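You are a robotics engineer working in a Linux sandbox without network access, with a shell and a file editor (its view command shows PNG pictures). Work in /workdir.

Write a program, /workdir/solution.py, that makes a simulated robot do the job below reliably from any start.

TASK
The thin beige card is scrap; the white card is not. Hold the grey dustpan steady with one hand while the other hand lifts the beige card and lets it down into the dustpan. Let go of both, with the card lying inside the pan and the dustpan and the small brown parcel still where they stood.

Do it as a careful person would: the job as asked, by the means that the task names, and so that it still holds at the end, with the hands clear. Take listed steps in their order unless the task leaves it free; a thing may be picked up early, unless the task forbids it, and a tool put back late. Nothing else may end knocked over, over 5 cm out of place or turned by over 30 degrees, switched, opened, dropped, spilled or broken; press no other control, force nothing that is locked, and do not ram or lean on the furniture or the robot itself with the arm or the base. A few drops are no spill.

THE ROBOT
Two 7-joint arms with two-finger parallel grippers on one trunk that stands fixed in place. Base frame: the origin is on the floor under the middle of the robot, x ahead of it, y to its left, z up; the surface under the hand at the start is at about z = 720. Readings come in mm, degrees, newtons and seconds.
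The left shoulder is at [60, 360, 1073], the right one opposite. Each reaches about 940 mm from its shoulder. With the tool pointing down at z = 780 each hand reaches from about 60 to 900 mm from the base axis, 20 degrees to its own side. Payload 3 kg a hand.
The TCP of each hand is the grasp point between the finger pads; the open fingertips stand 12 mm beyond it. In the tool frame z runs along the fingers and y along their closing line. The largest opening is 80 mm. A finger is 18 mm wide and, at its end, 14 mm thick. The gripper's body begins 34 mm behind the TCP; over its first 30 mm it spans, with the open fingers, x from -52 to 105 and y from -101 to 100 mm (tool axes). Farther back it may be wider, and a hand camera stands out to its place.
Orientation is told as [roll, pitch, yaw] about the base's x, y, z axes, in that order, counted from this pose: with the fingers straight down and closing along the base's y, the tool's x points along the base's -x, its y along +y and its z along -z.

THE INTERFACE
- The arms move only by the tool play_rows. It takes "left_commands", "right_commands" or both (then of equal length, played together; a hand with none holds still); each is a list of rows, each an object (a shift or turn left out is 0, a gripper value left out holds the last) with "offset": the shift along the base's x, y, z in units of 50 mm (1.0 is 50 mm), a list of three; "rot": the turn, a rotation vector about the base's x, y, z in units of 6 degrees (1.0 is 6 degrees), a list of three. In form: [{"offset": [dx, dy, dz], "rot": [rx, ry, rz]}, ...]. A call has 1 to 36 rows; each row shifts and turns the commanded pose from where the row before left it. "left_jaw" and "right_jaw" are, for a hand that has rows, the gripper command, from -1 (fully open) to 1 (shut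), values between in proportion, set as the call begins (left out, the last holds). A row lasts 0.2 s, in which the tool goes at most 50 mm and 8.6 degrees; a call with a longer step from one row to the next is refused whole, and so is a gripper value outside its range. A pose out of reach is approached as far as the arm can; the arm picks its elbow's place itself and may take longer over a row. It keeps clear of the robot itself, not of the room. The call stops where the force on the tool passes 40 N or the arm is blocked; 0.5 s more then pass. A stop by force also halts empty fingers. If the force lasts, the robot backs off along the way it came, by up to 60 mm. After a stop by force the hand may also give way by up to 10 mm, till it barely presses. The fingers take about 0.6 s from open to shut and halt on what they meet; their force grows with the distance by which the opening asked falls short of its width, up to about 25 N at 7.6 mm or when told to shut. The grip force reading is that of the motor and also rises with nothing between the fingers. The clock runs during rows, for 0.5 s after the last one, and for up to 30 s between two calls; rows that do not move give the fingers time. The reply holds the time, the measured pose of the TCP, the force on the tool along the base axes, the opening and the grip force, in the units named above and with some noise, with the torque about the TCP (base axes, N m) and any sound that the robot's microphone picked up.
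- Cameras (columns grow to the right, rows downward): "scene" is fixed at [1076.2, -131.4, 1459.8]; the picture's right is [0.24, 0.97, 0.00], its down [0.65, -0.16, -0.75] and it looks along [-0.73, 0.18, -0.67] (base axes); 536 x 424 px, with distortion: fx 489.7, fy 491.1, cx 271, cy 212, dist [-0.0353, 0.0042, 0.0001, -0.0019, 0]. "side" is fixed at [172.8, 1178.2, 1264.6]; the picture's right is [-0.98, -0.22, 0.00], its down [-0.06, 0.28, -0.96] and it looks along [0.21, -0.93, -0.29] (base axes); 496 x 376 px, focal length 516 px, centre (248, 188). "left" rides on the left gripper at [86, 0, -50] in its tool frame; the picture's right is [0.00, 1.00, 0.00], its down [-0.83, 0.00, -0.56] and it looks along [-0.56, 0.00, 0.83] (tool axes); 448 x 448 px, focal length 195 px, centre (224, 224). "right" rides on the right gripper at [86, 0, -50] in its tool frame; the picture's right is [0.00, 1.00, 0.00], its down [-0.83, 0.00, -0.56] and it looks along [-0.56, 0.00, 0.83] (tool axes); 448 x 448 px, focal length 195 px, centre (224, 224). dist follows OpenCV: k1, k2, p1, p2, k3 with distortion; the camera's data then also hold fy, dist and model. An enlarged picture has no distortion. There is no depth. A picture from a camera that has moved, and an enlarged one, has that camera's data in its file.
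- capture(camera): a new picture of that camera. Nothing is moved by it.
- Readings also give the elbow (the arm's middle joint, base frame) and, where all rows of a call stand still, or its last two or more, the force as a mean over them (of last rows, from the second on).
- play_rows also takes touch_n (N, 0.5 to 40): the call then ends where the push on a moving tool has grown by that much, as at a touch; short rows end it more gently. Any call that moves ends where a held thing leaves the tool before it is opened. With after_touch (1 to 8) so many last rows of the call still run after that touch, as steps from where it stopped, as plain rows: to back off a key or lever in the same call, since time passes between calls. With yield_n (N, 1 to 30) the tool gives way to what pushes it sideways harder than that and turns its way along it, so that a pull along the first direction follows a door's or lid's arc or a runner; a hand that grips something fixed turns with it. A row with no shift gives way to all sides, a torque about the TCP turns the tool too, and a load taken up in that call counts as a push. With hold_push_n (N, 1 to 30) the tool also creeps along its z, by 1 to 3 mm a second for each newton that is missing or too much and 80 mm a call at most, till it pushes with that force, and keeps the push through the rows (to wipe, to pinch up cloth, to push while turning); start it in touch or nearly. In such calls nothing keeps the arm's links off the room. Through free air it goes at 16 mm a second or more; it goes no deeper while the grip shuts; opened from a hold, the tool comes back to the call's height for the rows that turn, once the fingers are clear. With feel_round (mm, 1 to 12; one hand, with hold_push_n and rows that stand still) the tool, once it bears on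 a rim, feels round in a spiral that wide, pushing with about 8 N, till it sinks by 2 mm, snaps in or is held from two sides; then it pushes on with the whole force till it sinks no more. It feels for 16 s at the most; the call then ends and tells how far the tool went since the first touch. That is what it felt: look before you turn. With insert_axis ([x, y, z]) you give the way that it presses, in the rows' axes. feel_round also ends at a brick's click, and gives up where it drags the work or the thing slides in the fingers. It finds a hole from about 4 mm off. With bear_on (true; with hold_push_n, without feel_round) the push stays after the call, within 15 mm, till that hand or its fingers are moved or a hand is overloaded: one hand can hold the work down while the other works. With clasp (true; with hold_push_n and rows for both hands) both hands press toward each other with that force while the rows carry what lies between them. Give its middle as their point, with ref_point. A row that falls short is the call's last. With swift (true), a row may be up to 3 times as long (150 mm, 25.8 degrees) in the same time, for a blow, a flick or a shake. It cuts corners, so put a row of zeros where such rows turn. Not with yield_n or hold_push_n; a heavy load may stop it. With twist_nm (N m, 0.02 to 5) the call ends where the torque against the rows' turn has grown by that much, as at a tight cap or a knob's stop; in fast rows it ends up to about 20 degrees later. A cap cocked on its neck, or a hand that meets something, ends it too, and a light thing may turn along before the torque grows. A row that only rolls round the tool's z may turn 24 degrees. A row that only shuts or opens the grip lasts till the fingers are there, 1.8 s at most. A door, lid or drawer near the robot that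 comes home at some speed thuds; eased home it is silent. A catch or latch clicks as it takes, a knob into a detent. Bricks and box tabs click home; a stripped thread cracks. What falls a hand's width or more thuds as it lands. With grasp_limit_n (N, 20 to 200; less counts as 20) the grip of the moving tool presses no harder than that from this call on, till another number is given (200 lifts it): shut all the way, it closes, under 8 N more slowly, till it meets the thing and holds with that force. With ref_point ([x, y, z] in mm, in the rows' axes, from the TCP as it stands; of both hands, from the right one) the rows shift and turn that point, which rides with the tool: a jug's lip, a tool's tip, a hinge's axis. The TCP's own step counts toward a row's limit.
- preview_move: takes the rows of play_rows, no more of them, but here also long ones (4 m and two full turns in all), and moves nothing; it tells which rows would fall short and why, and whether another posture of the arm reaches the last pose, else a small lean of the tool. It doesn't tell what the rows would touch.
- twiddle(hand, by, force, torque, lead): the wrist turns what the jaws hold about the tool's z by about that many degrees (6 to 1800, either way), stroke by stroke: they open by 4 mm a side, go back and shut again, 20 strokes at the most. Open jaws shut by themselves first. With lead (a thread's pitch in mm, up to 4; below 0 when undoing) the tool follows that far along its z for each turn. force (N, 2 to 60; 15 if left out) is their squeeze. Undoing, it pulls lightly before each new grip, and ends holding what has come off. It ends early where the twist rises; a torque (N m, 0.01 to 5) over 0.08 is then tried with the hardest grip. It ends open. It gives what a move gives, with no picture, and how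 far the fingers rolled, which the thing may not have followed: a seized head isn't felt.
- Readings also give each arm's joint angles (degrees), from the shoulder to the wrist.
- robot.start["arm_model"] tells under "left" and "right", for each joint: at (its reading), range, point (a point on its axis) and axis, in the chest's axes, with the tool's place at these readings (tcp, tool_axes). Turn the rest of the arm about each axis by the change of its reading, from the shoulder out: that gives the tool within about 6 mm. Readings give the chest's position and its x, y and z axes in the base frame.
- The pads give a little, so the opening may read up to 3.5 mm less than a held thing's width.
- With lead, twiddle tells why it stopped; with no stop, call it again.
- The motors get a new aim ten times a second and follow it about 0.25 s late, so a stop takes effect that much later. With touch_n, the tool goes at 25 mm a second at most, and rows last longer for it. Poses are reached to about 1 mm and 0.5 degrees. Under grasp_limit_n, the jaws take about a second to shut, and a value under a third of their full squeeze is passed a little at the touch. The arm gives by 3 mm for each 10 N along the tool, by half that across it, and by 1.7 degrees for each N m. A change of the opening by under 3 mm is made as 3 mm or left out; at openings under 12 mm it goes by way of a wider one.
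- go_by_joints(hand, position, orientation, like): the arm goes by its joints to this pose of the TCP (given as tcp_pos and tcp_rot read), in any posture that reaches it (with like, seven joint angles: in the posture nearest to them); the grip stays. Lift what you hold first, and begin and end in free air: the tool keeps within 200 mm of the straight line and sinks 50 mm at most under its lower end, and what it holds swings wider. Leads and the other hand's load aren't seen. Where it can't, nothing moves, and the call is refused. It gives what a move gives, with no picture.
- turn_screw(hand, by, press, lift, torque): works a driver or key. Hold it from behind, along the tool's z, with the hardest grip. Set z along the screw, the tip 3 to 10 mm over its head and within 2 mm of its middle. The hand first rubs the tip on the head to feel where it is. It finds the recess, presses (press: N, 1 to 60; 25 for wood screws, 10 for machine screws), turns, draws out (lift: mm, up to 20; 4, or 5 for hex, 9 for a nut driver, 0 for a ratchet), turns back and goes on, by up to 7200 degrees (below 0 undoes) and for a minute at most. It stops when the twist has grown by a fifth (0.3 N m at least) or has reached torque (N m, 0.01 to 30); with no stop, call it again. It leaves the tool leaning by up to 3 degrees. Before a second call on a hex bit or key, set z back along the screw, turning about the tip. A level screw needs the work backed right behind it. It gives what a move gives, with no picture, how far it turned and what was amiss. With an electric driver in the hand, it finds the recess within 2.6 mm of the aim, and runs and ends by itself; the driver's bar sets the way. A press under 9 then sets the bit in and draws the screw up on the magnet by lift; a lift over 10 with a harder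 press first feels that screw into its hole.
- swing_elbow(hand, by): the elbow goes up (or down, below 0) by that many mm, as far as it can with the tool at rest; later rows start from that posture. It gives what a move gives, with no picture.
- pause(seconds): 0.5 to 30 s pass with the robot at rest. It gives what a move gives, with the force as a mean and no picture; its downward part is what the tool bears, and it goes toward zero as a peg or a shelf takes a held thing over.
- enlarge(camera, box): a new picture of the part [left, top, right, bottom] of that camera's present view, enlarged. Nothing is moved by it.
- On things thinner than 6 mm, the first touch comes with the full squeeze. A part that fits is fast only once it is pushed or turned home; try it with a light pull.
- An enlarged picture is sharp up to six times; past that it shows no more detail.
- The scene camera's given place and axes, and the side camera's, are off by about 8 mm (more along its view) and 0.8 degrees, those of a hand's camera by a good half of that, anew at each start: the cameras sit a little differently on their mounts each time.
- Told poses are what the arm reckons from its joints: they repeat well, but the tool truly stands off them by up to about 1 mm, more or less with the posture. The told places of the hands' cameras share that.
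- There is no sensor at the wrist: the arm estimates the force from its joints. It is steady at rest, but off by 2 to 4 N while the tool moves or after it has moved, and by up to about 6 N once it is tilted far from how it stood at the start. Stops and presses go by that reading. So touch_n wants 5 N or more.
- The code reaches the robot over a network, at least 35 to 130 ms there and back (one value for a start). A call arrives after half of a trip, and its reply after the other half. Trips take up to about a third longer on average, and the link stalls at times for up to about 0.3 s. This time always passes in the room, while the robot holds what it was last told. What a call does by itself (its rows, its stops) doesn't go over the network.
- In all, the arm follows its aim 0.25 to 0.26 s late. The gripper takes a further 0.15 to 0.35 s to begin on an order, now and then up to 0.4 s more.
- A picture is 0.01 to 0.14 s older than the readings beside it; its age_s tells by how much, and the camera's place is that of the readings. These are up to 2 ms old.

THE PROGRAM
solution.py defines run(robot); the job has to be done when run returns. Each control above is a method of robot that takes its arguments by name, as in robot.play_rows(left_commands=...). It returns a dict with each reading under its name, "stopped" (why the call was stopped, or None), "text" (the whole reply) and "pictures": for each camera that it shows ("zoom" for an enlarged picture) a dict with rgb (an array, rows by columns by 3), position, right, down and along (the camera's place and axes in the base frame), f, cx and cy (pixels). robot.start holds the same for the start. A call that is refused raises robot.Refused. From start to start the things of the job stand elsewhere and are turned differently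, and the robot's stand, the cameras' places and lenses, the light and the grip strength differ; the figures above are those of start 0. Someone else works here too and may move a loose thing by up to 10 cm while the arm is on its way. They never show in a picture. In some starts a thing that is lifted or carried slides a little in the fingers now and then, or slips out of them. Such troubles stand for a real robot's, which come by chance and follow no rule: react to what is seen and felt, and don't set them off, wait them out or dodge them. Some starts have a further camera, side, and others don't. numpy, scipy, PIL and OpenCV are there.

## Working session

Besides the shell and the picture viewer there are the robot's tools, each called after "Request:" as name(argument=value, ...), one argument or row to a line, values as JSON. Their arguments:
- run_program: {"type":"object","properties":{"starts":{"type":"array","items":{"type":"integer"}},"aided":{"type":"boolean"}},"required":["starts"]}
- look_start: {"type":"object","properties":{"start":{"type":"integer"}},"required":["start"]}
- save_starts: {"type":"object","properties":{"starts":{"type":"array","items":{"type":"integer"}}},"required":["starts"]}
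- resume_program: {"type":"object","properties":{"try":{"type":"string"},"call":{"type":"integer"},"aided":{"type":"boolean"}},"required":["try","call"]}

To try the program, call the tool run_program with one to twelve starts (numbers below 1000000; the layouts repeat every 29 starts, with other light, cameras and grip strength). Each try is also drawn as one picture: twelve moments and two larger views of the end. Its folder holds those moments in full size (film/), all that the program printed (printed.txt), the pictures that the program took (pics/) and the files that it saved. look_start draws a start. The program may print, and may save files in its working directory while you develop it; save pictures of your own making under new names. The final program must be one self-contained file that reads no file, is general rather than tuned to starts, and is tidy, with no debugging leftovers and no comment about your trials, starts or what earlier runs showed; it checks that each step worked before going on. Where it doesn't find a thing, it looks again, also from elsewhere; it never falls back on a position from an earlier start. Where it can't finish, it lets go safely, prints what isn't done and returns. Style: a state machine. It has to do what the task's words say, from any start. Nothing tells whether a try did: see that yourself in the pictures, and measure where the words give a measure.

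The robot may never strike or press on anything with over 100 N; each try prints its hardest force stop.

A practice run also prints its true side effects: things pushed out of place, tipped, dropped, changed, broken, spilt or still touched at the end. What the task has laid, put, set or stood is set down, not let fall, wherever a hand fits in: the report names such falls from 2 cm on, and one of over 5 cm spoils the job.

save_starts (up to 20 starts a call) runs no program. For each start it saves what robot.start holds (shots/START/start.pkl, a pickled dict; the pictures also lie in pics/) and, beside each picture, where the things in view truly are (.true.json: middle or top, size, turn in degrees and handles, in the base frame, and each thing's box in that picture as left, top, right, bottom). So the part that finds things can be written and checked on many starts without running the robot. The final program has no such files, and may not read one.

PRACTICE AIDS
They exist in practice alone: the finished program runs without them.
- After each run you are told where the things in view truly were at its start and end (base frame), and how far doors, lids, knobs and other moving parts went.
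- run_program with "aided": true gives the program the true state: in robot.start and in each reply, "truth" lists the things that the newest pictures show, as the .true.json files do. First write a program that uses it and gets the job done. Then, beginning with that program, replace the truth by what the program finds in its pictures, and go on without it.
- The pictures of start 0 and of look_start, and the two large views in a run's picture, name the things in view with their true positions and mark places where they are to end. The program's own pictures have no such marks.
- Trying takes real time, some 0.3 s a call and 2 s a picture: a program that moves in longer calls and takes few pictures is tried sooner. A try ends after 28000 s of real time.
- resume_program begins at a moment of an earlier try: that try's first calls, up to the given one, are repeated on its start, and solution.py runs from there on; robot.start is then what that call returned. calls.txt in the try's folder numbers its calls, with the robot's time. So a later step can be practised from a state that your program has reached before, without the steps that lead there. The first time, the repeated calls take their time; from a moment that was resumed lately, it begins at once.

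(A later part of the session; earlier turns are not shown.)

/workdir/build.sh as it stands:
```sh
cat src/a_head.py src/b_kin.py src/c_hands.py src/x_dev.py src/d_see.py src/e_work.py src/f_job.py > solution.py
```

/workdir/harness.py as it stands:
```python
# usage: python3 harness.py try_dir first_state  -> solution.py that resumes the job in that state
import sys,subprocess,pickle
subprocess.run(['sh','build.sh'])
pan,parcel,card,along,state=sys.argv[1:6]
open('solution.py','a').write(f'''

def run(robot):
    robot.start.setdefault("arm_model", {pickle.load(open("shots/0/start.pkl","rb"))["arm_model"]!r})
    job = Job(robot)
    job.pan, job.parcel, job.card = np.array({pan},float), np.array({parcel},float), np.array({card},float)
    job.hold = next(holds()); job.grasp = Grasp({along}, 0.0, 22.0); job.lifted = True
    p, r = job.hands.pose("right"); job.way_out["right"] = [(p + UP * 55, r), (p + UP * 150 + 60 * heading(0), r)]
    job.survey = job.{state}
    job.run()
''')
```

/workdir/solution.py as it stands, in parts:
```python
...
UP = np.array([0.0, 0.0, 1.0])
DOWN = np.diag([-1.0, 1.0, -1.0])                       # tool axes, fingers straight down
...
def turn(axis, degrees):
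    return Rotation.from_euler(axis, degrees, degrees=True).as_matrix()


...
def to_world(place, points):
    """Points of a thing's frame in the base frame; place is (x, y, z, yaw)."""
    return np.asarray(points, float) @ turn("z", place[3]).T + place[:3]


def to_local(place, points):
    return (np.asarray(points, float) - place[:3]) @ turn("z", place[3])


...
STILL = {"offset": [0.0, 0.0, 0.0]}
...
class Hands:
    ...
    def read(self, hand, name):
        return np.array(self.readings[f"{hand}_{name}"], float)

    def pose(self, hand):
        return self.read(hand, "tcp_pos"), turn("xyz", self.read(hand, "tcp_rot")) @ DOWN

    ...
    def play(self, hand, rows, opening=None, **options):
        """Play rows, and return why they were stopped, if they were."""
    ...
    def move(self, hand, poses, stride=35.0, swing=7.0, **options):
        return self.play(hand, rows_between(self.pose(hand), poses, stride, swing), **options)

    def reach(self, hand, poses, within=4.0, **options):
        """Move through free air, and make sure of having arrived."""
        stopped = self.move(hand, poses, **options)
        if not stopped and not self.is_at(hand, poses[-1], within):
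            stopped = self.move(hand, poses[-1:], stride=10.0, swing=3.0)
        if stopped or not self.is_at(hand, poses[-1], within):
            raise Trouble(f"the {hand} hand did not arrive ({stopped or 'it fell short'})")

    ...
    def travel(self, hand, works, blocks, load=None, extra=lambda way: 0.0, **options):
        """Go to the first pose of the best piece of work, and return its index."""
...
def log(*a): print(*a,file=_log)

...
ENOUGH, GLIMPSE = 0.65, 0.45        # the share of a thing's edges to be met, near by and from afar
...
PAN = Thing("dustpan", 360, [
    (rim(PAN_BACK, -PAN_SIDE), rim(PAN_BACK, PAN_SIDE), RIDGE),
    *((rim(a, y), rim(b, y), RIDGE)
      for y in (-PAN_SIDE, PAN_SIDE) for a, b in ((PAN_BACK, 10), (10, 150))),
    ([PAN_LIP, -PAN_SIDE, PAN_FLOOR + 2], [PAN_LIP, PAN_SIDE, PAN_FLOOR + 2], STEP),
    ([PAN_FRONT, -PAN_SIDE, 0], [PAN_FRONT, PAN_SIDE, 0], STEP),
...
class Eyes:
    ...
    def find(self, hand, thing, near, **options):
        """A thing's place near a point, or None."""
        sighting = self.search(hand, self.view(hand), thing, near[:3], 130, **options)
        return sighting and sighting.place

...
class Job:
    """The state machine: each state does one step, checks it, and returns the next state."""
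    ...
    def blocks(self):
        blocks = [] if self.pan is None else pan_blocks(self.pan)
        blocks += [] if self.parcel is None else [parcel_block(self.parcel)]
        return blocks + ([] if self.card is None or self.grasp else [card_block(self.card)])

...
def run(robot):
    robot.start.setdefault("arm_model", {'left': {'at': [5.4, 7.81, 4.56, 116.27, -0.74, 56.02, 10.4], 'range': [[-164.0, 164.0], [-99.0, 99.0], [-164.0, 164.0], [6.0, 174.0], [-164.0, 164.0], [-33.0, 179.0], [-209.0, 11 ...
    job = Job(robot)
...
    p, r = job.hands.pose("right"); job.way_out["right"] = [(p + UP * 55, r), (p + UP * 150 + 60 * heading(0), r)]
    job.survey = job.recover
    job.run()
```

```bash
cd /workdir && head -150 runs/035_start285/log.txt | cut -c1-220 | awk '/^ push/{printf "%s|", $2" "$3; next}{print}'
```

```text
STATE recover 90.6
  held 0.04
STATE seek_card 90.6
way left 0 1.2 0.0 [-12.9 -26.8  28.2 144.5  14.2  60.3 -84.4] gap 464.0
  search beige card [(np.float64(0.98), array([ 499.9, -111.2,  -61.3])), (np.float64(0.98), array([ 499.8, -111. ,  -61.3]))]
RESULT margin -150.9 [ 499.9 -111.2  724.   -61.3] [[187.64977609924895, 19.91105536249133, 4.0], [137.16053382165995, -35.549168349957945, 4.0], [225.89689176157881, -116.33195599410037, 4.0], [276.3861340391678, -60.87
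STATE sweep_card 101.8
way left 16 3.4 0 [ 39.1  54.9  26.5  81.9 -28.5  50.   10.3] gap 65.0
  still beige card 0.62 [-2.5 -3.5  0.  -0.6]
  search beige card [(np.float64(0.95), array([ 494.6, -113.2,  -62.4])), (np.float64(0.95), array([ 494.6, -113.2,  -62.4]))]
RESULT margin -147.0 [ 494.6 -113.2  724.   -62.4] [[185.33324857370474, 24.582873699010193, 4.0], [133.8096193432308, -29.917728416201808, 4.0], [221.01058272757, -112.3555351849601, 4.0], [272.53421195804395, -57.85493
STATE sweep_card 112.9
way left 16 2.8 0 [ 39.1  54.9  26.5  81.9 -28.4  50.   10.3] gap 64.0
  still beige card 0.84 [-1.5 -0.6  0.   0. ]
0.0 7.0|0.1 7.0|0.0 6.0|0.0 6.0|-0.5 5.1|-0.5 5.1|-0.5 5.1|-0.5 4.1|-0.5 4.1|1.8 3.9|2.0 3.9|5.0 4.5|2.9 4.5|1.8 5.1|1.7 5.2|1.6 5.2|2.7 5.2|  search beige card [(np.float64(0.84), array([ 488.5, -128. ,  -58.1])), (np.float64(0.59), array([ 496.4, -123.2,  -57.9]))]
RESULT margin -131.8 [ 488.5 -128.   724.   -58.1] [[164.2550151414795, 24.085437262669853, 4.0], [116.91808669812232, -34.08857072671043, 4.0], [209.99649948113083, -109.82765623608188, 4.0], [257.333427924488, -51.6536
STATE sweep_card 146.8
way left 16 2.7 0 [ 39.5  54.7  25.9  81.9 -27.8  49.8  10. ] gap 65.0
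  still beige card 0.69 [-0.6  0.9  0.   0.3]
0.0 7.1|0.0 7.0|-0.1 6.0|-0.1 6.1|0.6 5.5|0.6 5.5|2.4 5.3|3.1 5.7|7.0 6.1|3.5 6.2|0.9 6.4|0.8 6.4|9.3 6.4|8.3 6.3|8.2 6.3|7.1 6.4|6.7 6.4|4.4 6.6|10.0 6.1|9.3 6.1|5.6 6.2|5.8 6.2|5.5 6.2|3.5 6.6|-0.7 6.6|-3.7 7.5|-3.6 7.5|-2.1 6.7|-3.5 6.7|-1.0 6.6|-1.0 6.6|-0.8 6.6|1.5 6.6|1.4 6.6|4.0 6.6|  search beige card [(np.float64(0.8), array([ 508.5, -126.5,  -54.7])), (np.float64(0.8), array([ 508.5, -126.5,  -54.7]))]
RESULT margin -140.2 [ 508.5 -126.5  724.   -54.7] [[168.29801794533276, 4.111546380417582, 4.0], [124.52672180853521, -56.79061806802193, 4.0], [221.97018492603843, -126.82469188689802, 4.0], [265.741481062836, -65.9225
STATE sweep_card 208.1
way left 16 2.7 0 [ 40.1  54.4  25.   82.  -26.9  49.6   9.5] gap 65.0
  still beige card 0.7 [-2.  -0.1  0.   0.7]
0.0 6.9|0.0 6.8|-0.8 5.7|-0.8 5.7|-0.2 4.6|-0.3 4.6|-0.4 4.6|1.9 4.4|0.0 5.1|1.9 5.0|8.8 5.6|7.8 5.6|6.6 5.5|5.4 5.5|3.5 5.6|1.5 6.4|8.1 6.1|3.5 6.2|11.9 6.5|4.1 6.8|5.1 6.5|5.1 6.5|5.1 6.5|-0.4 6.6|-0.4 7.1|-1.7 7.0|6.2 6.8|4.1 6.9|2.5 6.6|-1.2 6.8|-1.6 6.8|-0.9 6.8|4.2 6.7|3.1 6.6|6.2 6.6|5.4 6.6|4.0 6.6|5.9 6.3|5.7 6.3|4.9 6.6|4.9 6.6|5.0 6.6|-2.6 6.9|-2.6 7.2|-2.6 7.1|-1.3 5.8|-1.3 5.8|-0.7 5.1|-0.7 5.1|-0.6 5.1|1.3 4.9|1.8 4.9|4.0 4.8|-2.0 3.6|0.3 3.5|0.5 3.5|  search beige card [(np.float64(0.92), array([ 524.5, -130.9,  -53.9])), (np.float64(0.71), array([ 514.4, -138.2,  -54.3]))]
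STATE seek_card 300.6
way left 0 0.6 0.0 [ -0.1 -24.6  16.3 144.7   7.8  59.2 -79.2] gap 477.0
  search beige card [(np.float64(1.0), array([ 528.5, -117.7,  -53.8])), (np.float64(1.0), array([ 528.4, -117.6,  -53.6]))]
RESULT margin -155.1 [ 528.5 -117.7  724.   -53.8] [[182.02847360280717, -12.30861362078594, 4.0], [139.26253092242388, -73.92090254643911, 4.0], [237.842193203469, -142.34641083505238, 4.0], [280.6081358838523, -80.7341
STATE sweep_card 307.2
way left 16 3.3 0 [ 43.1  53.3  21.   82.3 -22.5  48.6   7.4] gap 65.0
  still beige card 0.65 [  3.2 -10.3   0.    0.4]
  search beige card [(np.float64(0.94), array([ 526.7, -126. ,  -54. ])), (np.float64(0.94), array([ 526.7, -126.1,  -54. ]))]
RESULT margin -146.6 [ 526.7 -126.   724.   -54. ] [[173.8934573951464, -13.256744106273704, 4.0], [130.82559155146188, -74.65836404964648, 4.0], [229.06818346085834, -143.5669493995417, 4.0], [272.13604930454284, -82.16
STATE sweep_card 318.6
way left 16 2.6 0 [ 44.1  53.   19.7  82.3 -21.1  48.3   6.7] gap 65.0
  still beige card 0.81 [-1.6 -0.7  0.   0.2]
0.0 6.7|0.0 5.5|0.1 5.5|0.1 5.5|1.1 4.6|
```

View /workdir/runs/035_start285/film.png

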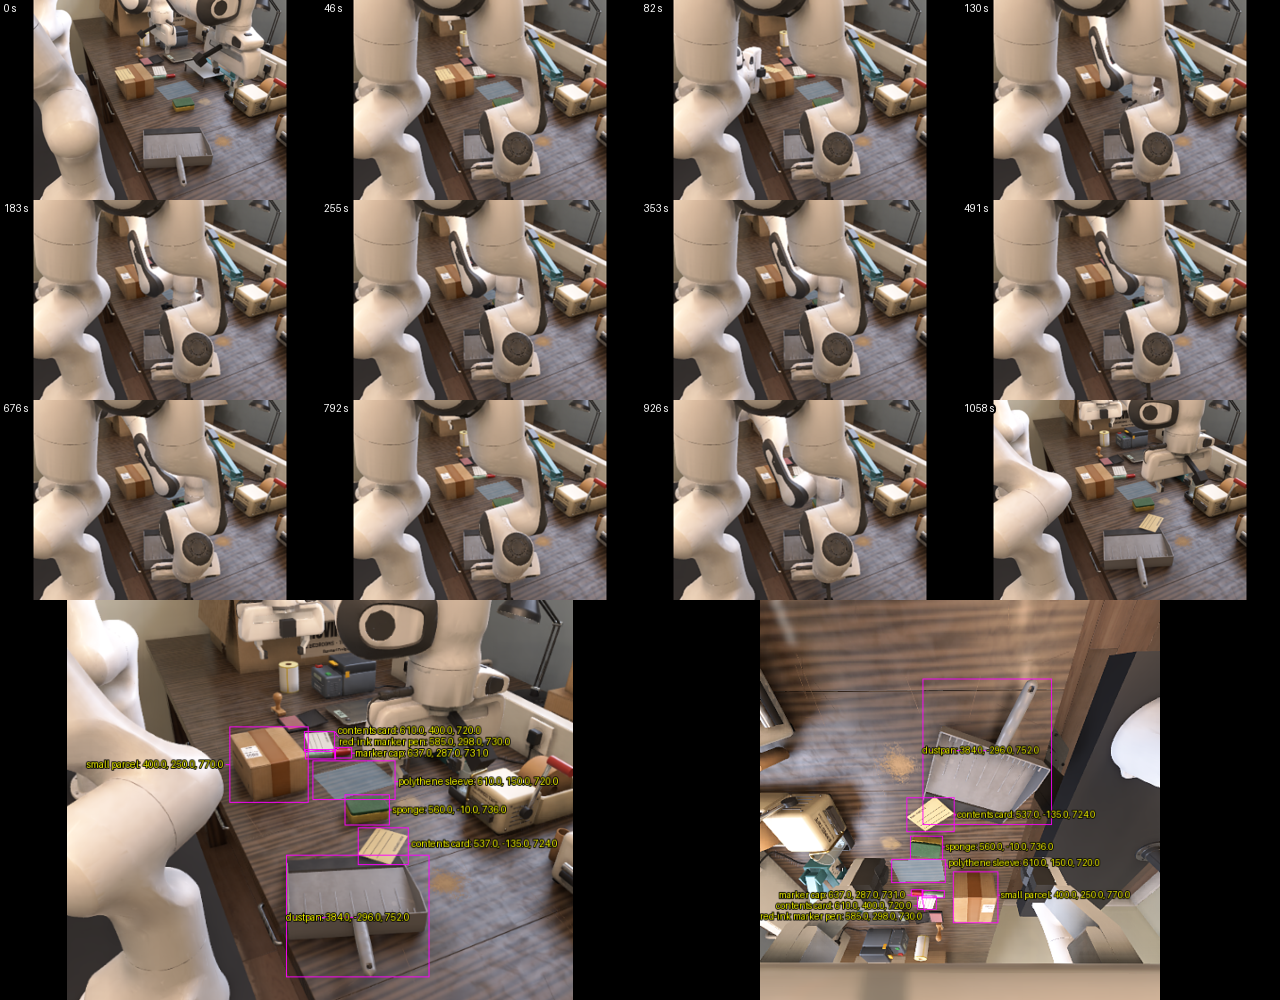

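```bash
cd /workdir && python3 harness.py "[387,-291,720,71]" "[400,250,720,0]" "[340,200,821,20]" 0 probe && python3 - <<'EOF'
s=open('solution.py').read()
i=s.rindex('def run(robot):')
s=s[:i]+'''
def probe(self):
    hands=self.hands
    self.grasp=None
    log([t for t in self.robot_truth if t.get('name','').startswith('dustpan')] if hasattr(self,'robot_truth') else '')
    works=[]
    for yaw in (0,180):
        r=turn("z",self.pan[3]+yaw)@DOWN
        works.append([(to_world(self.pan,[x,70,z]),r) for x,z in ((200,80),(200,13),(60,16))])
    w=works[hands.travel("left",works,self.blocks(),opening=0)]
    r=w[0][1]
    pan=self.eyes.find("left",PAN,self.pan,guesses=[self.pan],enough=GLIMPSE); log('pan',pan)
    for x in (190,175,171,167,160,145,130,115,90):
        p=to_world(self.pan,[x+9,70,12])
        hands.reach("left",[(p+UP*14,r)],stride=10.)
        hands.play("left",[STILL]*3)
        free=hands.read("left","force")[2]; rec=[]
        for k in range(30):
            hands.play("left",[{"offset":[0,0,-0.8/50]}]+[STILL]*2)
            f=hands.read("left","force")[2]-free
            rec.append((round(float(hands.pose("left")[0][2]-732),1),round(float(f),1)))
            if f>4: break
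        log(x,to_local(self.pan,hands.pose("left")[0]),rec[-5:])
        hands.move("left",[(p+UP*14,r)],stride=10.)
    hands.move("left",[(p+UP*80,r)],stride=10.)
    self.laid=True
Job.probe=probe
'''+s[i:]
open('solution.py','w').write(s)
EOF
```

```text
(no output)
```

Request:
resume_program(
  try="034_start285",
  call=47,
)

```text
start 285: the program ran to its end; ended at 673 s after 404 calls; force stops 14, the hardest at 40 N; side effects: none; picture: runs/036_start285/film.png
truly, at the start (base frame, mm): dustpan middle [385.0, -291.0, 752.0], turned 71.0 degrees; contents card middle [350.0, 244.0, 820.0], turned -90.0 degrees; sponge middle [560.0, -10.0, 736.0]; small parcel middle [400.0, 250.0, 770.0], turned -90.0 degrees; polythene sleeve middle [610.0, 150.0, 720.0], its own corners [[511.0, 215.0, 720.0], [519.0, 75.0, 720.0], [709.0, 85.0, 720.0], [701.0, 225.0, 720.0]], 100% lying open; red-ink marker pen middle [585.0, 298.0, 730.0], turned 168.0 degrees; marker cap middle [637.0, 287.0, 731.0], turned 168.0 degrees; cushion machine switch middle [845.0, -420.0, 844.0], turned to -10.0 degrees (shut -10.0, open 10.0); cotton wick middle [835.0, -56.0, 783.0]; tape dispenser lever middle [880.0, -240.0, 888.0], turned to -0.0 degrees (shut 0.0, open 65.0); water pot middle [835.0, -46.0, 766.0], turned -90.0 degrees
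truly, at the end (base frame, mm): dustpan middle [384.0, -295.0, 752.0], turned 71.0 degrees; contents card middle [452.0, -128.0, 725.0], turned -162.0 degrees; small parcel middle [400.0, 250.0, 770.0], turned -90.0 degrees; red-ink marker pen middle [585.0, 298.0, 730.0], turned 168.0 degrees; marker cap middle [637.0, 287.0, 731.0], turned 168.0 degrees; polythene sleeve middle [610.0, 150.0, 720.0], its own corners [[511.0, 215.0, 720.0], [519.0, 75.0, 720.0], [709.0, 85.0, 720.0], [701.0, 225.0, 720.0]], 100% lying open; contents card middle [610.0, 400.0, 720.0], turned -104.0 degrees; sponge middle [560.0, -10.0, 736.0]
truly, parts that move: cushion machine switch turns from -10 (shut) to 10 (open) degrees: -10 at the start, -10 to -10 on the way, -10 at the end; tape dispenser lever turns from 0 (shut) to 65 (open) degrees: -0 at the start, -0 to -0 on the way, -0 at the end; third bench drawer slides from 0 (shut) to 320 (open) mm: 0 at the start, 0 to 0 on the way, 0 at the end; second bench drawer slides from 0 (shut) to 320 (open) mm: 0 at the start, 0 to 0 on the way, 0 at the end
probe: the left hand did not arrive (stopped in row 12 (left hand): the held thing left the tool; the commanded pose is now the measured one)
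Not done: the beige card is not seen lying in the dustpan
```

```bash
cd /workdir && cat runs/036_start285/log.txt | cut -c1-220
```

```text
STATE probe 91.6

way left 1 3.5 0.0 [ 27.2  56.9  39.1 100.4 -51.5  42.4 -15. ] gap 109.0
TROUBLE the left hand did not arrive (stopped in row 12 (left hand): the held thing left the tool; the commanded pose is now the measured one)
STATE recover 95.2
STATE seek_card 95.2
way left 0 1.1 0.0 [-32.6 -34.2  45.7 143.6  26.5  64.3 -94.5] gap 432.0
  search beige card [(np.float64(0.97), array([ 382.8, -112.9,  -58.3])), (np.float64(0.95), array([ 390.5, -105.1,  -58.5]))]
RESULT margin -111.7 [ 382.8 -112.9  724.   -58.3] [[144.3746741941782, 129.01965076389, 4.0], [96.85003981557031, 70.99888614311273, 4.0], [189.68326320881394, -5.040528862659962, 4.0], [237.20789758742185, 52.980235758
STATE sweep_card 101.5
way left 10 3.6 0 [ 28.5  54.8  40.6  92.1 -43.9  50.1 -67.6] gap 64.0
  still beige card 0.62 [ 3.5  1.8  0.  -5.9]
  search beige card [(np.float64(0.75), array([ 387.5, -112.1,  -61.8])), (np.float64(0.7), array([ 380.7, -115.2,  -62.5]))]
RESULT margin -113.3 [ 387.5 -112.1  724.   -61.8] [[150.79633254229083, 126.04551943188727, 4.0], [99.8221375878664, 71.03069007880895, 4.0], [187.84586455279174, -10.528021848270166, 4.0], [238.8200595072162, 44.486807
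STATE sweep_card 113.3
way left 10 3.5 0 [ 28.2  55.   40.9  92.  -44.3  50.3 -67.4] gap 64.0
  still beige card 0.66 [-0.7  1.   0.  -1.2]
 push 0.0 7.1
 push 0.0 6.4
 push -0.1 6.4
 push 1.8 6.1
 push 2.9 6.9
 push 4.6 7.4
 push 3.1 8.1
 push 7.6 8.3
 push 7.3 8.3
 push 5.2 8.4
 push 4.9 8.7
 push 4.9 8.7
 push 2.7 8.7
 push 3.0 8.8
 push -1.4 7.2
 push -1.3 7.3
 push -1.3 7.2
 push -0.2 6.6
 push -0.2 6.6
 push 1.2 6.5
 push 1.8 6.5
 push 2.6 6.5
 push 3.3 6.1
 push -1.1 5.2
 push -1.2 5.3
 push 4.4 4.9
 push 0.0 5.0
 push 0.2 3.6
 push 0.2 3.7
 push 2.4 3.1
 push -0.6 3.4
 push -0.6 3.5
 push 1.8 3.3
 push 2.0 3.3
 push 3.2 3.1
  search beige card [(np.float64(0.71), array([ 410.7, -109.3,  -50.1])), (np.float64(0.51), array([ 393.4, -123.7,  -50.5]))]
RESULT margin -124.7 [ 410.7 -109.3  724.   -50.1] [[147.50031033384212, 99.82988739773774, 4.0], [108.74824239008092, 35.617137650650044, 4.0], [211.48864198542125, -26.38617105936791, 4.0], [250.24070992918246, 37.8265
STATE sweep_card 183.5
way left 10 3.2 0 [ 28.9  54.5  40.   92.1 -43.3  49.8 -67.9] gap 64.0
  still beige card 0.63 [4.  1.3 0.  1.6]
  search beige card [(np.float64(0.77), array([ 414.9, -107.6,  -49.1])), (np.float64(0.73), array([ 410.2, -111.4,  -49.9]))]
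RESULT margin -127.7 [ 414.9 -107.6  724.   -49.1] [[149.39247121595858, 95.8253785137274, 4.0], [111.79184121973582, 30.93167601581813, 4.0], [215.62176521639068, -29.229331978138273, 4.0], [253.22239521261343, 35.66437
STATE sweep_card 193.5
way left 10 3.6 0 [ 28.8  54.6  40.2  92.1 -43.4  49.9 -67.8] gap 64.0
  still beige card 0.61 [0.3 1.9 0.  0.3]
  search beige card [(np.float64(0.77), array([ 415.5, -105.6,  -49.2])), (np.float64(0.77), array([ 415.5, -105.6,  -49.2]))]
RESULT margin -129.8 [ 415.5 -105.6  724.   -49.2] [[151.62495163195578, 95.9918110360474, 4.0], [113.85142202534166, 31.19859795737497, 4.0], [217.52056295121756, -29.239049413207617, 4.0], [255.29409255783168, 35.55416
STATE sweep_card 202.8
way left 10 3.9 0 [ 28.2  55.1  41.   92.  -44.4  50.3 -67.4] gap 65.0
 push 0.0 7.3
 push 0.0 7.2
 push 0.6 6.2
 push 0.6 6.2
 push 0.5 6.2
 push 0.2 5.3
 push 0.2 5.3
 push 2.4 5.0
 push -0.1 5.6
 push 0.1 5.6
 push 0.0 5.6
 push 2.0 5.4
 push 6.3 5.9
 push 9.3 5.8
 push 4.9 5.9
 push 3.5 6.1
 push 3.4 6.8
 push 6.2 6.4
 push 6.5 6.7
 push 2.5 6.4
 push 2.3 6.6
 push 1.1 6.5
 push 1.1 6.6
 push 1.1 6.6
 push 2.8 6.5
 push 6.6 6.9
 push 5.8 6.9
 push 5.3 6.9
 push 5.3 6.9
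 push 3.4 7.0
  search beige card [(np.float64(0.89), array([ 432.1, -114.1,  -61.5])), (np.float64(0.79), array([ 442.2, -108.4,  -61.2]))]
RESULT margin -126.0 [ 432.1 -114.1  724.   -61.5] [[162.99692926277055, 83.13211908169357, 4.0], [112.335780241101, 27.828882469319822, 4.0], [200.82095882089897, -53.22895596535136, 4.0], [251.4821078425685, 2.07428064
STATE sweep_card 258.6
way left 10 3.0 0 [ 28.9  55.7  40.2  90.  -43.4  50.9 -68.9] gap 66.0
  still beige card 0.66 [ 3.8  3.5  0.  -0.7]
 push 0.0 7.2
 push 0.0 7.2
 push -0.3 6.1
 push -0.3 6.1
 push -0.3 6.1
 push -0.7 5.3
 push -0.6 5.3
 push 1.6 5.1
 push 1.7 5.1
 push 1.6 5.1
 push 3.6 5.0
 push 3.4 5.3
 push 6.0 5.9
 push 5.8 5.9
 push 4.1 6.1
 push 16.1 6.5
 push 1.3 6.7
 push 2.4 6.6
 push 7.5 6.7
 push 6.8 6.4
 push 6.8 6.4
 push 4.3 6.5
 push 3.2 6.5
  search beige card [(np.float64(0.75), array([ 437.3, -106.7,  -57.5])), (np.float64(0.71), array([453.1, -96.6, -58.1]))]
RESULT margin -135.4 [ 437.3 -106.7  724.   -57.5] [[166.95609273871014, 79.14830239684449, 4.0], [120.30936102322867, 20.41941325134903, 4.0], [214.27558365602147, -54.2153574934213, 4.0], [260.9223153715029, 4.51353165
STATE sweep_card 303.7
way left 10 2.9 0 [ 29.4  55.6  39.4  89.5 -42.6  50.7 -69.5] gap 68.0
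  still beige card 0.59 [ 2.   0.9  0.  -0.8]
  search beige card [(np.float64(0.81), array([ 439.8, -105.8,  -57.7])), (np.float64(0.81), array([ 439.8, -105.8,  -57.7]))]
RESULT margin -137.1 [ 439.8 -105.8  724.   -57.7] [[168.84330159959674, 77.13001076500699, 4.0], [121.99705412926161, 18.560145664017398, 4.0], [215.70883829084494, -56.39385028851888, 4.0], [262.55508576118007, 2.17601
STATE sweep_card 312.8
way left 10 2.5 0 [ 29.8  55.5  38.9  89.1 -42.   50.7 -70. ] gap 68.0
 push 0.0 6.5
 push 0.0 6.5
 push 0.6 5.6
 push 0.5 5.7
 push 0.5 5.7
 push 0.8 4.7
 push 0.8 4.7
 push 2.9 4.5
 push 0.3 5.0
 push 0.3 5.0
 push 1.9 4.8
 push 2.4 5.1
 push 5.4 5.7
 push 3.4 5.9
 push 6.7 6.5
 push 8.4 6.4
 push 4.8 6.5
 push 3.1 6.5
 push 4.4 6.4
  search beige card [(np.float64(0.75), array([ 442.1, -111.3,  -57.6])), (np.float64(0.65), array([ 433.1, -117. ,  -58.4]))]
RESULT margin -132.6 [ 442.1 -111.3  724.   -57.6] [[164.39480066158666, 73.14778776690717, 4.0], [117.57485856526397, 14.55689238121613, 4.0], [211.32029118236966, -60.355014972900186, 4.0], [258.14023327869234, -1.7641
STATE sweep_card 354.1
way left 13 2.1 0 [ 34.9  52.9  32.   88.9 -34.5  48.3 -28.9] gap 80.0
  still beige card 0.72 [0.4 2.2 0.  0.3]
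 push 0.0 7.2
 push 0.0 7.2
 push -0.5 6.2
 push -0.5 6.2
 push -0.4 5.1
 push -0.4 5.1
 push -0.4 5.1
 push 0.8 4.5
 push 0.7 4.5
 push 2.4 4.4
 push 1.2 4.7
 push 3.0 4.7
 push 5.0 5.2
 push 5.1 5.2
 push 4.9 5.2
 push 2.6 5.3
  search beige card [(np.float64(0.97), array([ 438.3, -123.5,  -57.9])), (np.float64(0.57), array([ 333. , -203.8,  -18.1]))]
RESULT margin -119.9 [ 438.3 -123.5  724.   -57.9] [[151.9051480143529, 72.89727569012557, 4.0], [104.85772648227297, 14.488884793073964, 4.0], [198.3111519175555, -60.786989658254015, 4.0], [245.35857344963543, -2.37859
STATE sweep_card 388.7
way left 13 1.7 0 [ 35.4  52.7  31.3  88.9 -33.7  48.1 -29.3] gap 80.0
  still beige card 0.7 [ 1.1  4.6  0.  -0.1]
 push 0.0 7.2
 push -0.1 7.2
 push 1.6 5.9
 push 1.6 5.9
 push 1.0 5.1
 push 0.9 5.1
 push 0.8 5.1
 push 3.4 5.0
 push -0.4 5.4
 push -0.1 5.4
 push 1.2 5.4
 push 0.8 5.4
 push 4.0 5.3
  search beige card [(np.float64(0.95), array([ 440.3, -122.1,  -58.5])), (np.float64(0.39), array([ 307.8, -198.7,  -29.1]))]
RESULT margin -121.7 [ 440.3 -122.1  724.   -58.5] [[154.53037388103263, 71.71204338383805, 4.0], [106.85275766029469, 13.816923455574473, 4.0], [199.48494954551643, -62.467262497606306, 4.0], [247.16256576625437, -4.572
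STATE sweep_card 416.1
way left 13 1.5 0 [ 35.7  52.7  30.9  88.6 -33.3  48.1 -29.6] gap 81.0
  still beige card 0.72 [ 0.9  3.8  0.  -0.2]
 push 0.0 7.7
 push 1.3 6.6
 push 1.3 6.6
 push 1.3 6.6
 push 0.4 5.5
 push 0.4 5.5
 push 2.1 4.9
 push -2.1 5.7
 push 0.2 5.6
 push 0.1 5.6
 push 2.3 5.5
 push 3.9 5.9
  search beige card [(np.float64(0.94), array([ 439.7, -126.4,  -59.8])), (np.float64(0.47), array([ 310.8, -196.7,  -31.3]))]
RESULT margin -117.2 [ 439.7 -126.4  724.   -59.8] [[151.91116792436245, 71.38825228082604, 4.0], [102.88029234343226, 14.634633543627041, 4.0], [193.68608232295068, -63.81476738586121, 4.0], [242.71695790388085, -7.0611
STATE sweep_card 443.5
way left 13 1.3 0 [ 36.   52.6  30.5  88.5 -32.9  48.  -29.9] gap 81.0
  still beige card 0.7 [ 1.3  4.7  0.  -0.2]
 push 0.0 7.3
 push 0.0 7.2
 push -0.1 6.4
 push -0.1 6.4
 push 0.5 5.3
 push 0.5 5.3
 push 2.6 5.1
 push 2.9 5.3
 push 2.3 6.0
  search beige card [(np.float64(0.94), array([ 440.1, -129.4,  -61.4])), (np.float64(0.94), array([ 440.1, -129.4,  -61.4]))]
RESULT margin -114.1 [ 440.1 -129.4  724.   -61.4] [[151.0412508064733, 70.54999107572534, 4.0], [100.46083987282586, 15.172901681433785, 4.0], [189.06418290369237, -65.75575581240206, 4.0], [239.6445938373398, -10.37866
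STATE sweep_card 467.6
way left 13 1.0 0 [ 36.4  52.6  30.1  88.2 -32.4  48.1 -30.3] gap 81.0
  still beige card 0.72 [ 1.4  5.7  0.  -0.2]
  search beige card [(np.float64(0.92), array([ 442.5, -123.2,  -61.9])), (np.float64(0.6), array([ 329.6, -206.4,  -18.3]))]
RESULT margin -120.7 [ 442.5 -123.2  724.   -61.9] [[158.24881503104075, 70.4583290080622, 4.0], [107.23827915019191, 15.477193796531395, 4.0], [195.20809548864116, -66.13966361282678, 4.0], [246.21863136949003, -11.1585
STATE sweep_card 476.3
way left 13 1.0 0 [ 36.6  52.6  29.8  88.2 -32.1  48.  -30.5] gap 80.0
  still beige card 0.71 [ 0.7  3.2  0.  -0.2]
 push 0.0 7.0
 push 0.0 7.0
 push -0.4 6.2
 push -0.4 6.2
 push -0.1 5.1
 push -0.1 5.1
 push -0.1 5.1
 push 2.7 4.8
 push 1.0 5.2
 push 1.2 5.2
 push 3.2 5.2
  search beige card [(np.float64(0.95), array([ 442.6, -125.7,  -62.9])), (np.float64(0.61), array([ 330.1, -205.7,  -18. ]))]
RESULT margin -118.1 [ 442.6 -125.7  724.   -62.9] [[157.1809357977428, 69.88936406647078, 4.0], [105.1475681171087, 15.875211774576528, 4.0], [191.57021178413953, -67.37817651443801, 4.0], [243.60357946477356, -13.36402
STATE sweep_card 501.9
way left 13 0.9 0 [ 36.8  52.6  29.5  88.  -31.8  48.  -30.7] gap 81.0
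  still beige card 0.73 [ 1.1  3.4  0.  -0.2]
 push 0.0 7.3
 push 0.1 7.3
 push -0.2 6.5
 push -0.2 6.5
 push -0.9 5.2
 push -0.9 5.3
 push -0.9 5.3
 push 0.4 4.9
 push 0.5 4.9
 push 1.3 4.9
 push 3.5 4.8
 push 3.6 5.0
  search beige card [(np.float64(0.94), array([ 443.6, -128.7,  -64.1])), (np.float64(0.92), array([ 443.6, -128.7,  -64.1]))]
RESULT margin -115.3 [ 443.6 -128.7  724.   -64.1] [[156.10678753212505, 68.28252313694102, 4.0], [102.97443161601458, 15.349048333148275, 4.0], [187.66799130208298, -69.66272113262846, 4.0], [240.80034721819342, -16.729
STATE sweep_card 528.2
way left 13 0.8 0 [ 37.   52.7  29.3  87.6 -31.5  48.1 -31. ] gap 80.0
  still beige card 0.7 [ 1.1  4.2  0.  -0.3]
 push 0.0 7.4
 push 0.0 7.4
 push 0.6 6.2
 push 0.7 6.2
 push 0.3 5.1
 push 0.3 5.2
 push 0.3 5.2
 push 3.1 5.0
 push 1.5 5.5
 push 4.2 5.5
 push 6.1 6.0
 push 5.7 6.0
 push 3.2 6.1
  search beige card [(np.float64(0.95), array([ 445.5, -130.6,  -65.6])), (np.float64(0.94), array([ 445.5, -130.6,  -65.6]))]
RESULT margin -113.7 [ 445.5 -130.6  724.   -65.6] [[156.76979130665066, 66.29024210567057, 4.0], [102.23765866574244, 14.799985652294946, 4.0], [184.62206899114352, -72.45142657315826, 4.0], [239.15420163205172, -20.961
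STATE sweep_card 557.4
way left 13 1.0 0 [ 37.3  52.9  28.9  87.1 -31.1  48.2 -31.4] gap 80.0
  still beige card 0.7 [ 1.3  4.7  0.  -0.3]
 push 0.0 7.3
 push -0.1 7.2
 push -0.6 6.2
 push -0.7 6.2
 push -0.8 5.1
 push -0.9 5.1
 push -0.9 5.1
 push 1.7 5.0
 push 1.8 5.0
 push 2.1 5.6
 push 5.6 6.0
  search beige card [(np.float64(0.94), array([ 448.1, -127.4,  -66.7])), (np.float64(0.44), array([ 503.8, -259.9,   -3.7]))]
RESULT margin -117.2 [ 448.1 -127.4  724.   -66.7] [[162.0182929200736, 65.08010292086549, 4.0], [106.51774383530311, 14.635191866439131, 4.0], [187.22960152238528, -74.16568666919362, 4.0], [242.7301506071557, -23.72077
STATE sweep_card 583.6
way left 13 1.3 0 [ 37.6  52.9  28.5  86.8 -30.7  48.3 -31.8] gap 79.0
  still beige card 0.7 [ 0.4  3.5  0.  -0.2]
 push 0.0 7.2
 push -1.5 5.9
 push -1.5 6.0
 push -1.4 5.9
 push -0.9 5.1
 push -0.9 5.1
 push 0.7 4.8
 push 0.9 4.8
 push 1.6 4.7
 push 1.7 4.7
 push 3.8 4.7
 push 4.5 5.2
  search beige card [(np.float64(0.94), array([ 448.9, -128.4,  -67.9])), (np.float64(0.71), array([ 485.9, -259.6,  -19. ]))]
RESULT margin -116.2 [ 448.9 -128.4  724.   -67.9] [[162.69709608167696, 64.24355825909763, 4.0], [106.22219097879852, 14.891910934809882, 4.0], [185.1848266976589, -75.46793722979557, 4.0], [241.65973180053737, -26.1162
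STATE sweep_card 609.6
way left 13 1.6 0 [ 37.8  52.9  28.2  86.5 -30.4  48.3 -32. ] gap 80.0
  still beige card 0.69 [ 0.4  3.2  0.  -0.2]
 push 0.0 7.6
 push 0.0 7.6
 push -0.3 6.7
 push -0.4 6.7
 push 0.1 5.4
 push 0.0 5.4
 push 0.1 5.5
 push 1.5 4.8
 push 1.4 4.8
 push 3.1 4.7
 push 4.8 5.0
  search beige card [(np.float64(0.91), array([ 450.2, -127.5,  -69.1])), (np.float64(0.91), array([ 450.2, -127.5,  -69.1]))]
RESULT margin -116.9 [ 450.2 -127.5  724.   -69.1] [[165.40210539024656, 63.50717342239156, 4.0], [107.88207528795573, 15.377700777955141, 4.0], [184.889231519054, -76.65434738571028, 4.0], [242.40926162134488, -28.52487
STATE sweep_card 634.4
way left 13 2.3 0 [ 37.9  53.   28.   86.3 -30.2  48.3 -32.2] gap 80.0
  still beige card 0.67 [ 0.8  3.2  0.  -0.1]
 push 0.0 6.6
 push 0.0 6.6
 push 0.1 6.6
 push 0.0 5.4
 push -0.1 5.4
 push 0.7 4.7
 push 0.5 4.7
 push 2.9 4.6
 push 1.9 5.0
 push 2.3 5.7
  search beige card [(np.float64(0.94), array([ 451. , -130.2,  -70.4])), (np.float64(0.68), array([ 486.8, -261.6,  -19. ]))]
RESULT margin -114.1 [ 451.  -130.2  724.   -70.4] [[164.68776342754828, 62.06744804432857, 4.0], [106.1011231785517, 15.242181527899097, 4.0], [181.02154960483884, -78.49644287049547, 4.0], [239.60818985383543, -31.6711
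STATE give_up 659.2
way left 0 0.5 0.0 [ -7.6 -25.7  23.3 144.6  11.5  59.8 -82.2] gap 470.0
  still parcel 0.84 [2.  1.  0.  0.4]
way right 0 0.2 0.0 [ -46.5  -36.2   41.5  146.5   25.7   64.6 -112.7] gap 323.0
  by joints [ -46.5  -36.2   41.5  146.5   25.7   64.6 -112.7] [-1.  -0.6  0.9 -0.1  0.5  0.4 -0.4]
  still dustpan 0.86 [ 0.4 -1.3  0.   0.7]
```

```bash
cd /workdir && python3 -c "
from PIL import Image
fs=['runs/034_start285/pics/057_left.png','runs/034_start285/pics/061_left.png','runs/034_start302/pics/056_left.png','runs/034_start302/pics/060_left.png']
W=Image.new('RGB',(1344,1344))
for i,f in enumerate(fs): W.paste(Image.open(f).resize((672,672),Image.LANCZOS),((i%2)*672,(i//2)*672))
W.save('/tmp/v.png')"; sed -n 44,52p runs/034_start285/calls.txt; sed -n 44,54p runs/036_start285/calls.txt
```

```text
44 82.1 s play_rows
45 82.2 s capture
46 85.5 s preview_move
47 90.6 s play_rows
48 90.8 s capture
49 92.6 s play_rows
50 92.9 s preview_move
51 100.7 s play_rows
52 101.7 s play_rows
44 82.1 s play_rows
45 82.2 s capture
46 85.5 s preview_move
47 91.6 s play_rows
48 92.4 s preview_move
49 95.2 s play_rows
50 97.0 s play_rows
51 97.3 s preview_move
52 101.5 s play_rows
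53 101.7 s capture
54 104.8 s preview_move
```

View /tmp/v.png

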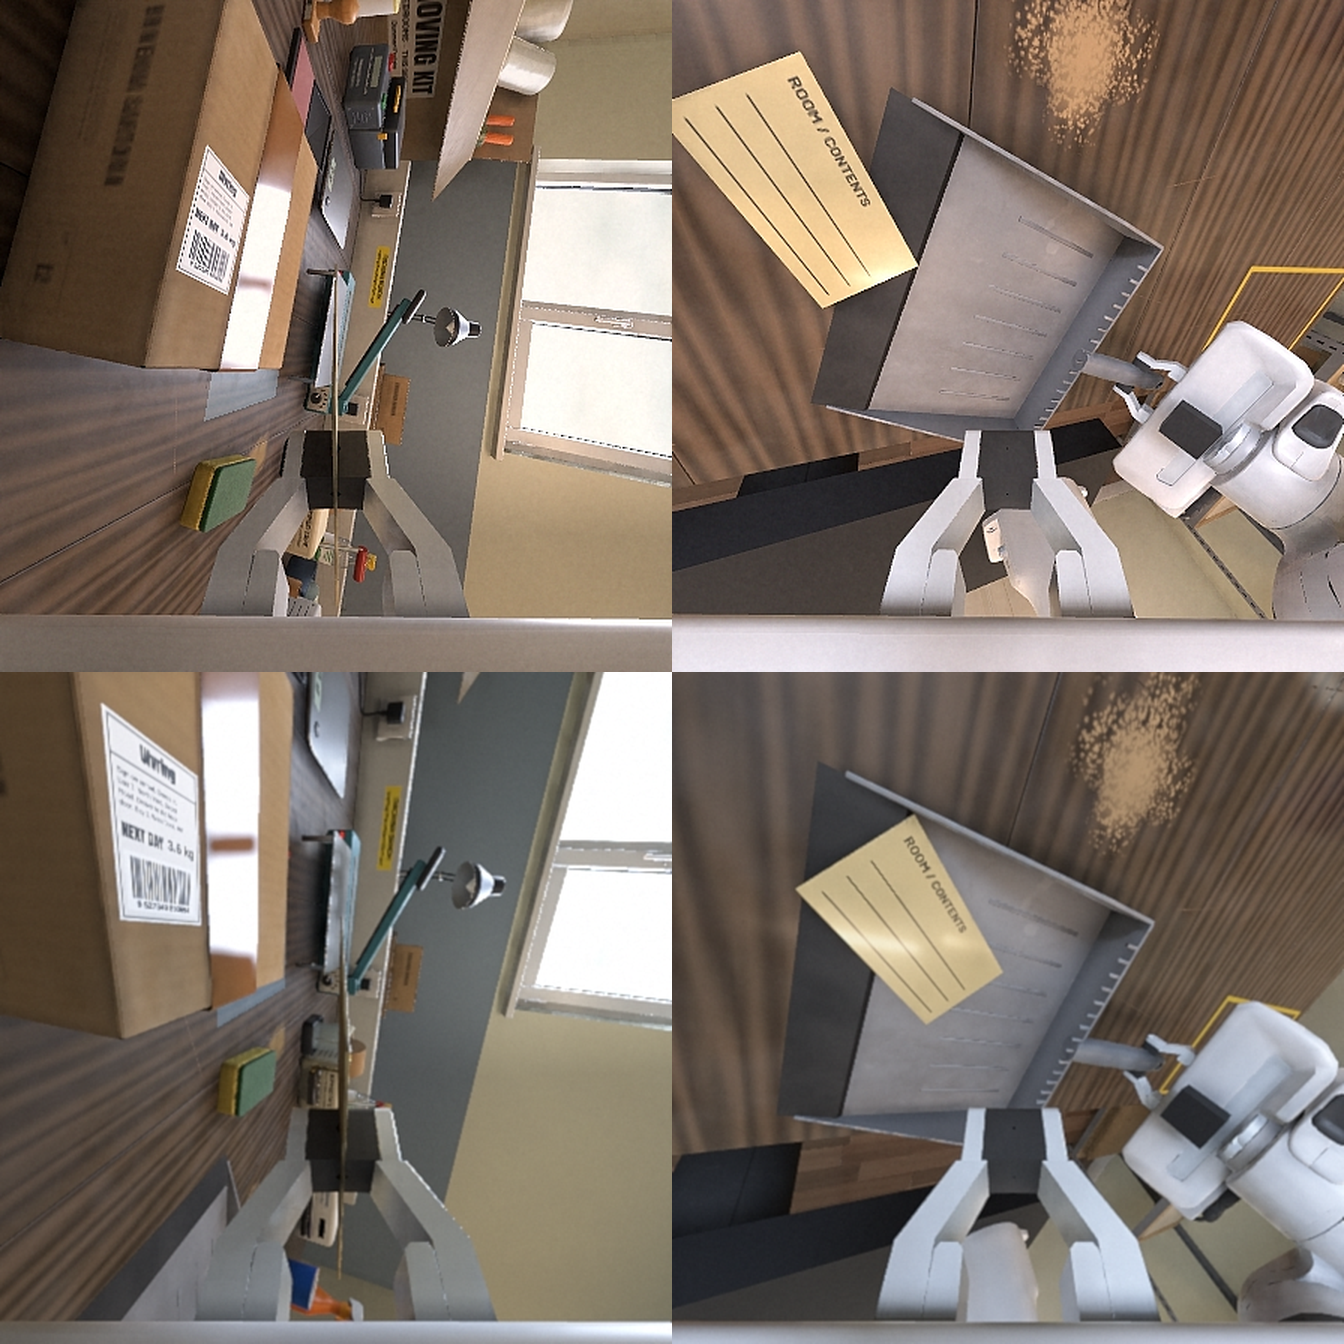

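```bash
cd /workdir && sed -i 's/    job.run()$/    job.MOST_TROUBLES = 0\n    job.run()/' solution.py && tail -12 solution.py | cut -c1-150
```

```text
    hands.move("left",[(p+UP*80,r)],stride=10.)
    self.laid=True
Job.probe=probe
def run(robot):
    robot.start.setdefault("arm_model", {'left': {'at': [5.4, 7.81, 4.56, 116.27, -0.74, 56.02, 10.4], 'range': [[-164.0, 164.0], [-99.0, 99.0], [-164
    job = Job(robot)
    job.pan, job.parcel, job.card = np.array([387,-291,720,71],float), np.array([400,250,720,0],float), np.array([340,200,821,20],float)
    job.hold = next(holds()); job.grasp = Grasp(0, 0.0, 22.0); job.lifted = True
    p, r = job.hands.pose("right"); job.way_out["right"] = [(p + UP * 55, r), (p + UP * 150 + 60 * heading(0), r)]
    job.survey = job.probe
    job.MOST_TROUBLES = 0
    job.run()
```

Request:
resume_program(
  try="034_start285",
  call=52,
)

```text
start 285: the program ran to its end; ended at 287 s after 152 calls; force stops 0; side effects: dustpan is still touched; picture: runs/037_start285/film.png
truly, at the start (base frame, mm): dustpan middle [385.0, -291.0, 752.0], turned 71.0 degrees; contents card middle [350.0, 244.0, 820.0], turned -90.0 degrees; sponge middle [560.0, -10.0, 736.0]; small parcel middle [400.0, 250.0, 770.0], turned -90.0 degrees; polythene sleeve middle [610.0, 150.0, 720.0], its own corners [[511.0, 215.0, 720.0], [519.0, 75.0, 720.0], [709.0, 85.0, 720.0], [701.0, 225.0, 720.0]], 100% lying open; red-ink marker pen middle [585.0, 298.0, 730.0], turned 168.0 degrees; marker cap middle [637.0, 287.0, 731.0], turned 168.0 degrees; cushion machine switch middle [845.0, -420.0, 844.0], turned to -10.0 degrees (shut -10.0, open 10.0); cotton wick middle [835.0, -56.0, 783.0]; tape dispenser lever middle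 [880.0, -240.0, 888.0], turned to -0.0 degrees (shut 0.0, open 65.0); water pot middle [835.0, -46.0, 766.0], turned -90.0 degrees
truly, at the end (base frame, mm): dustpan middle [387.0, -291.0, 752.0], turned 71.0 degrees; contents card middle [408.0, -302.0, 724.0], turned 160.0 degrees; third bench drawer middle [467.0, -149.0, 589.0], slid to 0.0 (shut 0.0, open 320.0); sponge middle [560.0, -10.0, 736.0]; polythene sleeve middle [610.0, 150.0, 720.0], its own corners [[511.0, 215.0, 720.0], [519.0, 75.0, 720.0], [709.0, 85.0, 720.0], [701.0, 225.0, 720.0]], 100% lying open; small parcel middle [400.0, 250.0, 770.0], turned -90.0 degrees
truly, parts that move: cushion machine switch turns from -10 (shut) to 10 (open) degrees: -10 at the start, -10 to -10 on the way, -10 at the end; tape dispenser lever turns from 0 (shut) to 65 (open) degrees: -0 at the start, -0 to -0 on the way, -0 at the end; third bench drawer slides from 0 (shut) to 320 (open) mm: 0 at the start, 0 to 0 on the way, 0 at the end; second bench drawer slides from 0 (shut) to 320 (open) mm: 0 at the start, 0 to 0 on the way, 0 at the end
Done.
```

```bash
cd /workdir && head -20 runs/037_start285/log.txt | cut -c1-200
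```

```text
STATE probe 102.8

way left 1 1.7 0.0 [ 48.3  47.6  15.6 103.2 -21.9  32.2 -31.2] gap 109.0
  search dustpan [(np.float64(0.83), array([ 388.6, -289.3,   71.4])), (np.float64(0.83), array([ 388.6, -289.3,   71.3]))]
pan [ 388.6 -289.3  720.    71.4]
190 [198.3  70.6  17.6] [(8.9, 1.5), (7.9, 2.6), (7.0, 3.9), (7.0, 3.9), (5.6, 4.3)]
175 [184.   69.4  13. ] [(4.2, 0.4), (3.5, 0.7), (2.3, 0.9), (1.2, 2.1), (1.0, 4.1)]
171 [179.7  70.2  13.1] [(2.6, 2.9), (1.6, 3.2), (1.7, 3.2), (1.1, 3.8), (1.1, 5.9)]
167 [175.7  69.3  13.8] [(3.6, 2.1), (2.4, 1.1), (1.9, 2.0), (1.9, 3.6), (1.8, 5.8)]
160 [168.6  70.5  15.1] [(5.1, 0.8), (4.1, 1.3), (3.2, 0.6), (3.2, 3.5), (3.1, 5.9)]
145 [154.5  69.6  17.6] [(7.2, 2.0), (7.2, 2.0), (6.5, 2.1), (5.7, 2.7), (5.6, 5.0)]
130 [137.6  69.4  20.5] [(10.7, 1.9), (9.4, 2.0), (8.6, 2.8), (8.7, 2.9), (8.5, 4.1)]
115 [124.4  69.9  20.7] [(10.7, 3.2), (9.7, 2.7), (8.9, 3.5), (8.9, 3.5), (8.7, 5.6)]
90 [98.  69.7 17.2] [(6.7, 1.5), (5.9, 0.6), (5.3, 1.6), (5.3, 3.2), (5.2, 5.3)]
```

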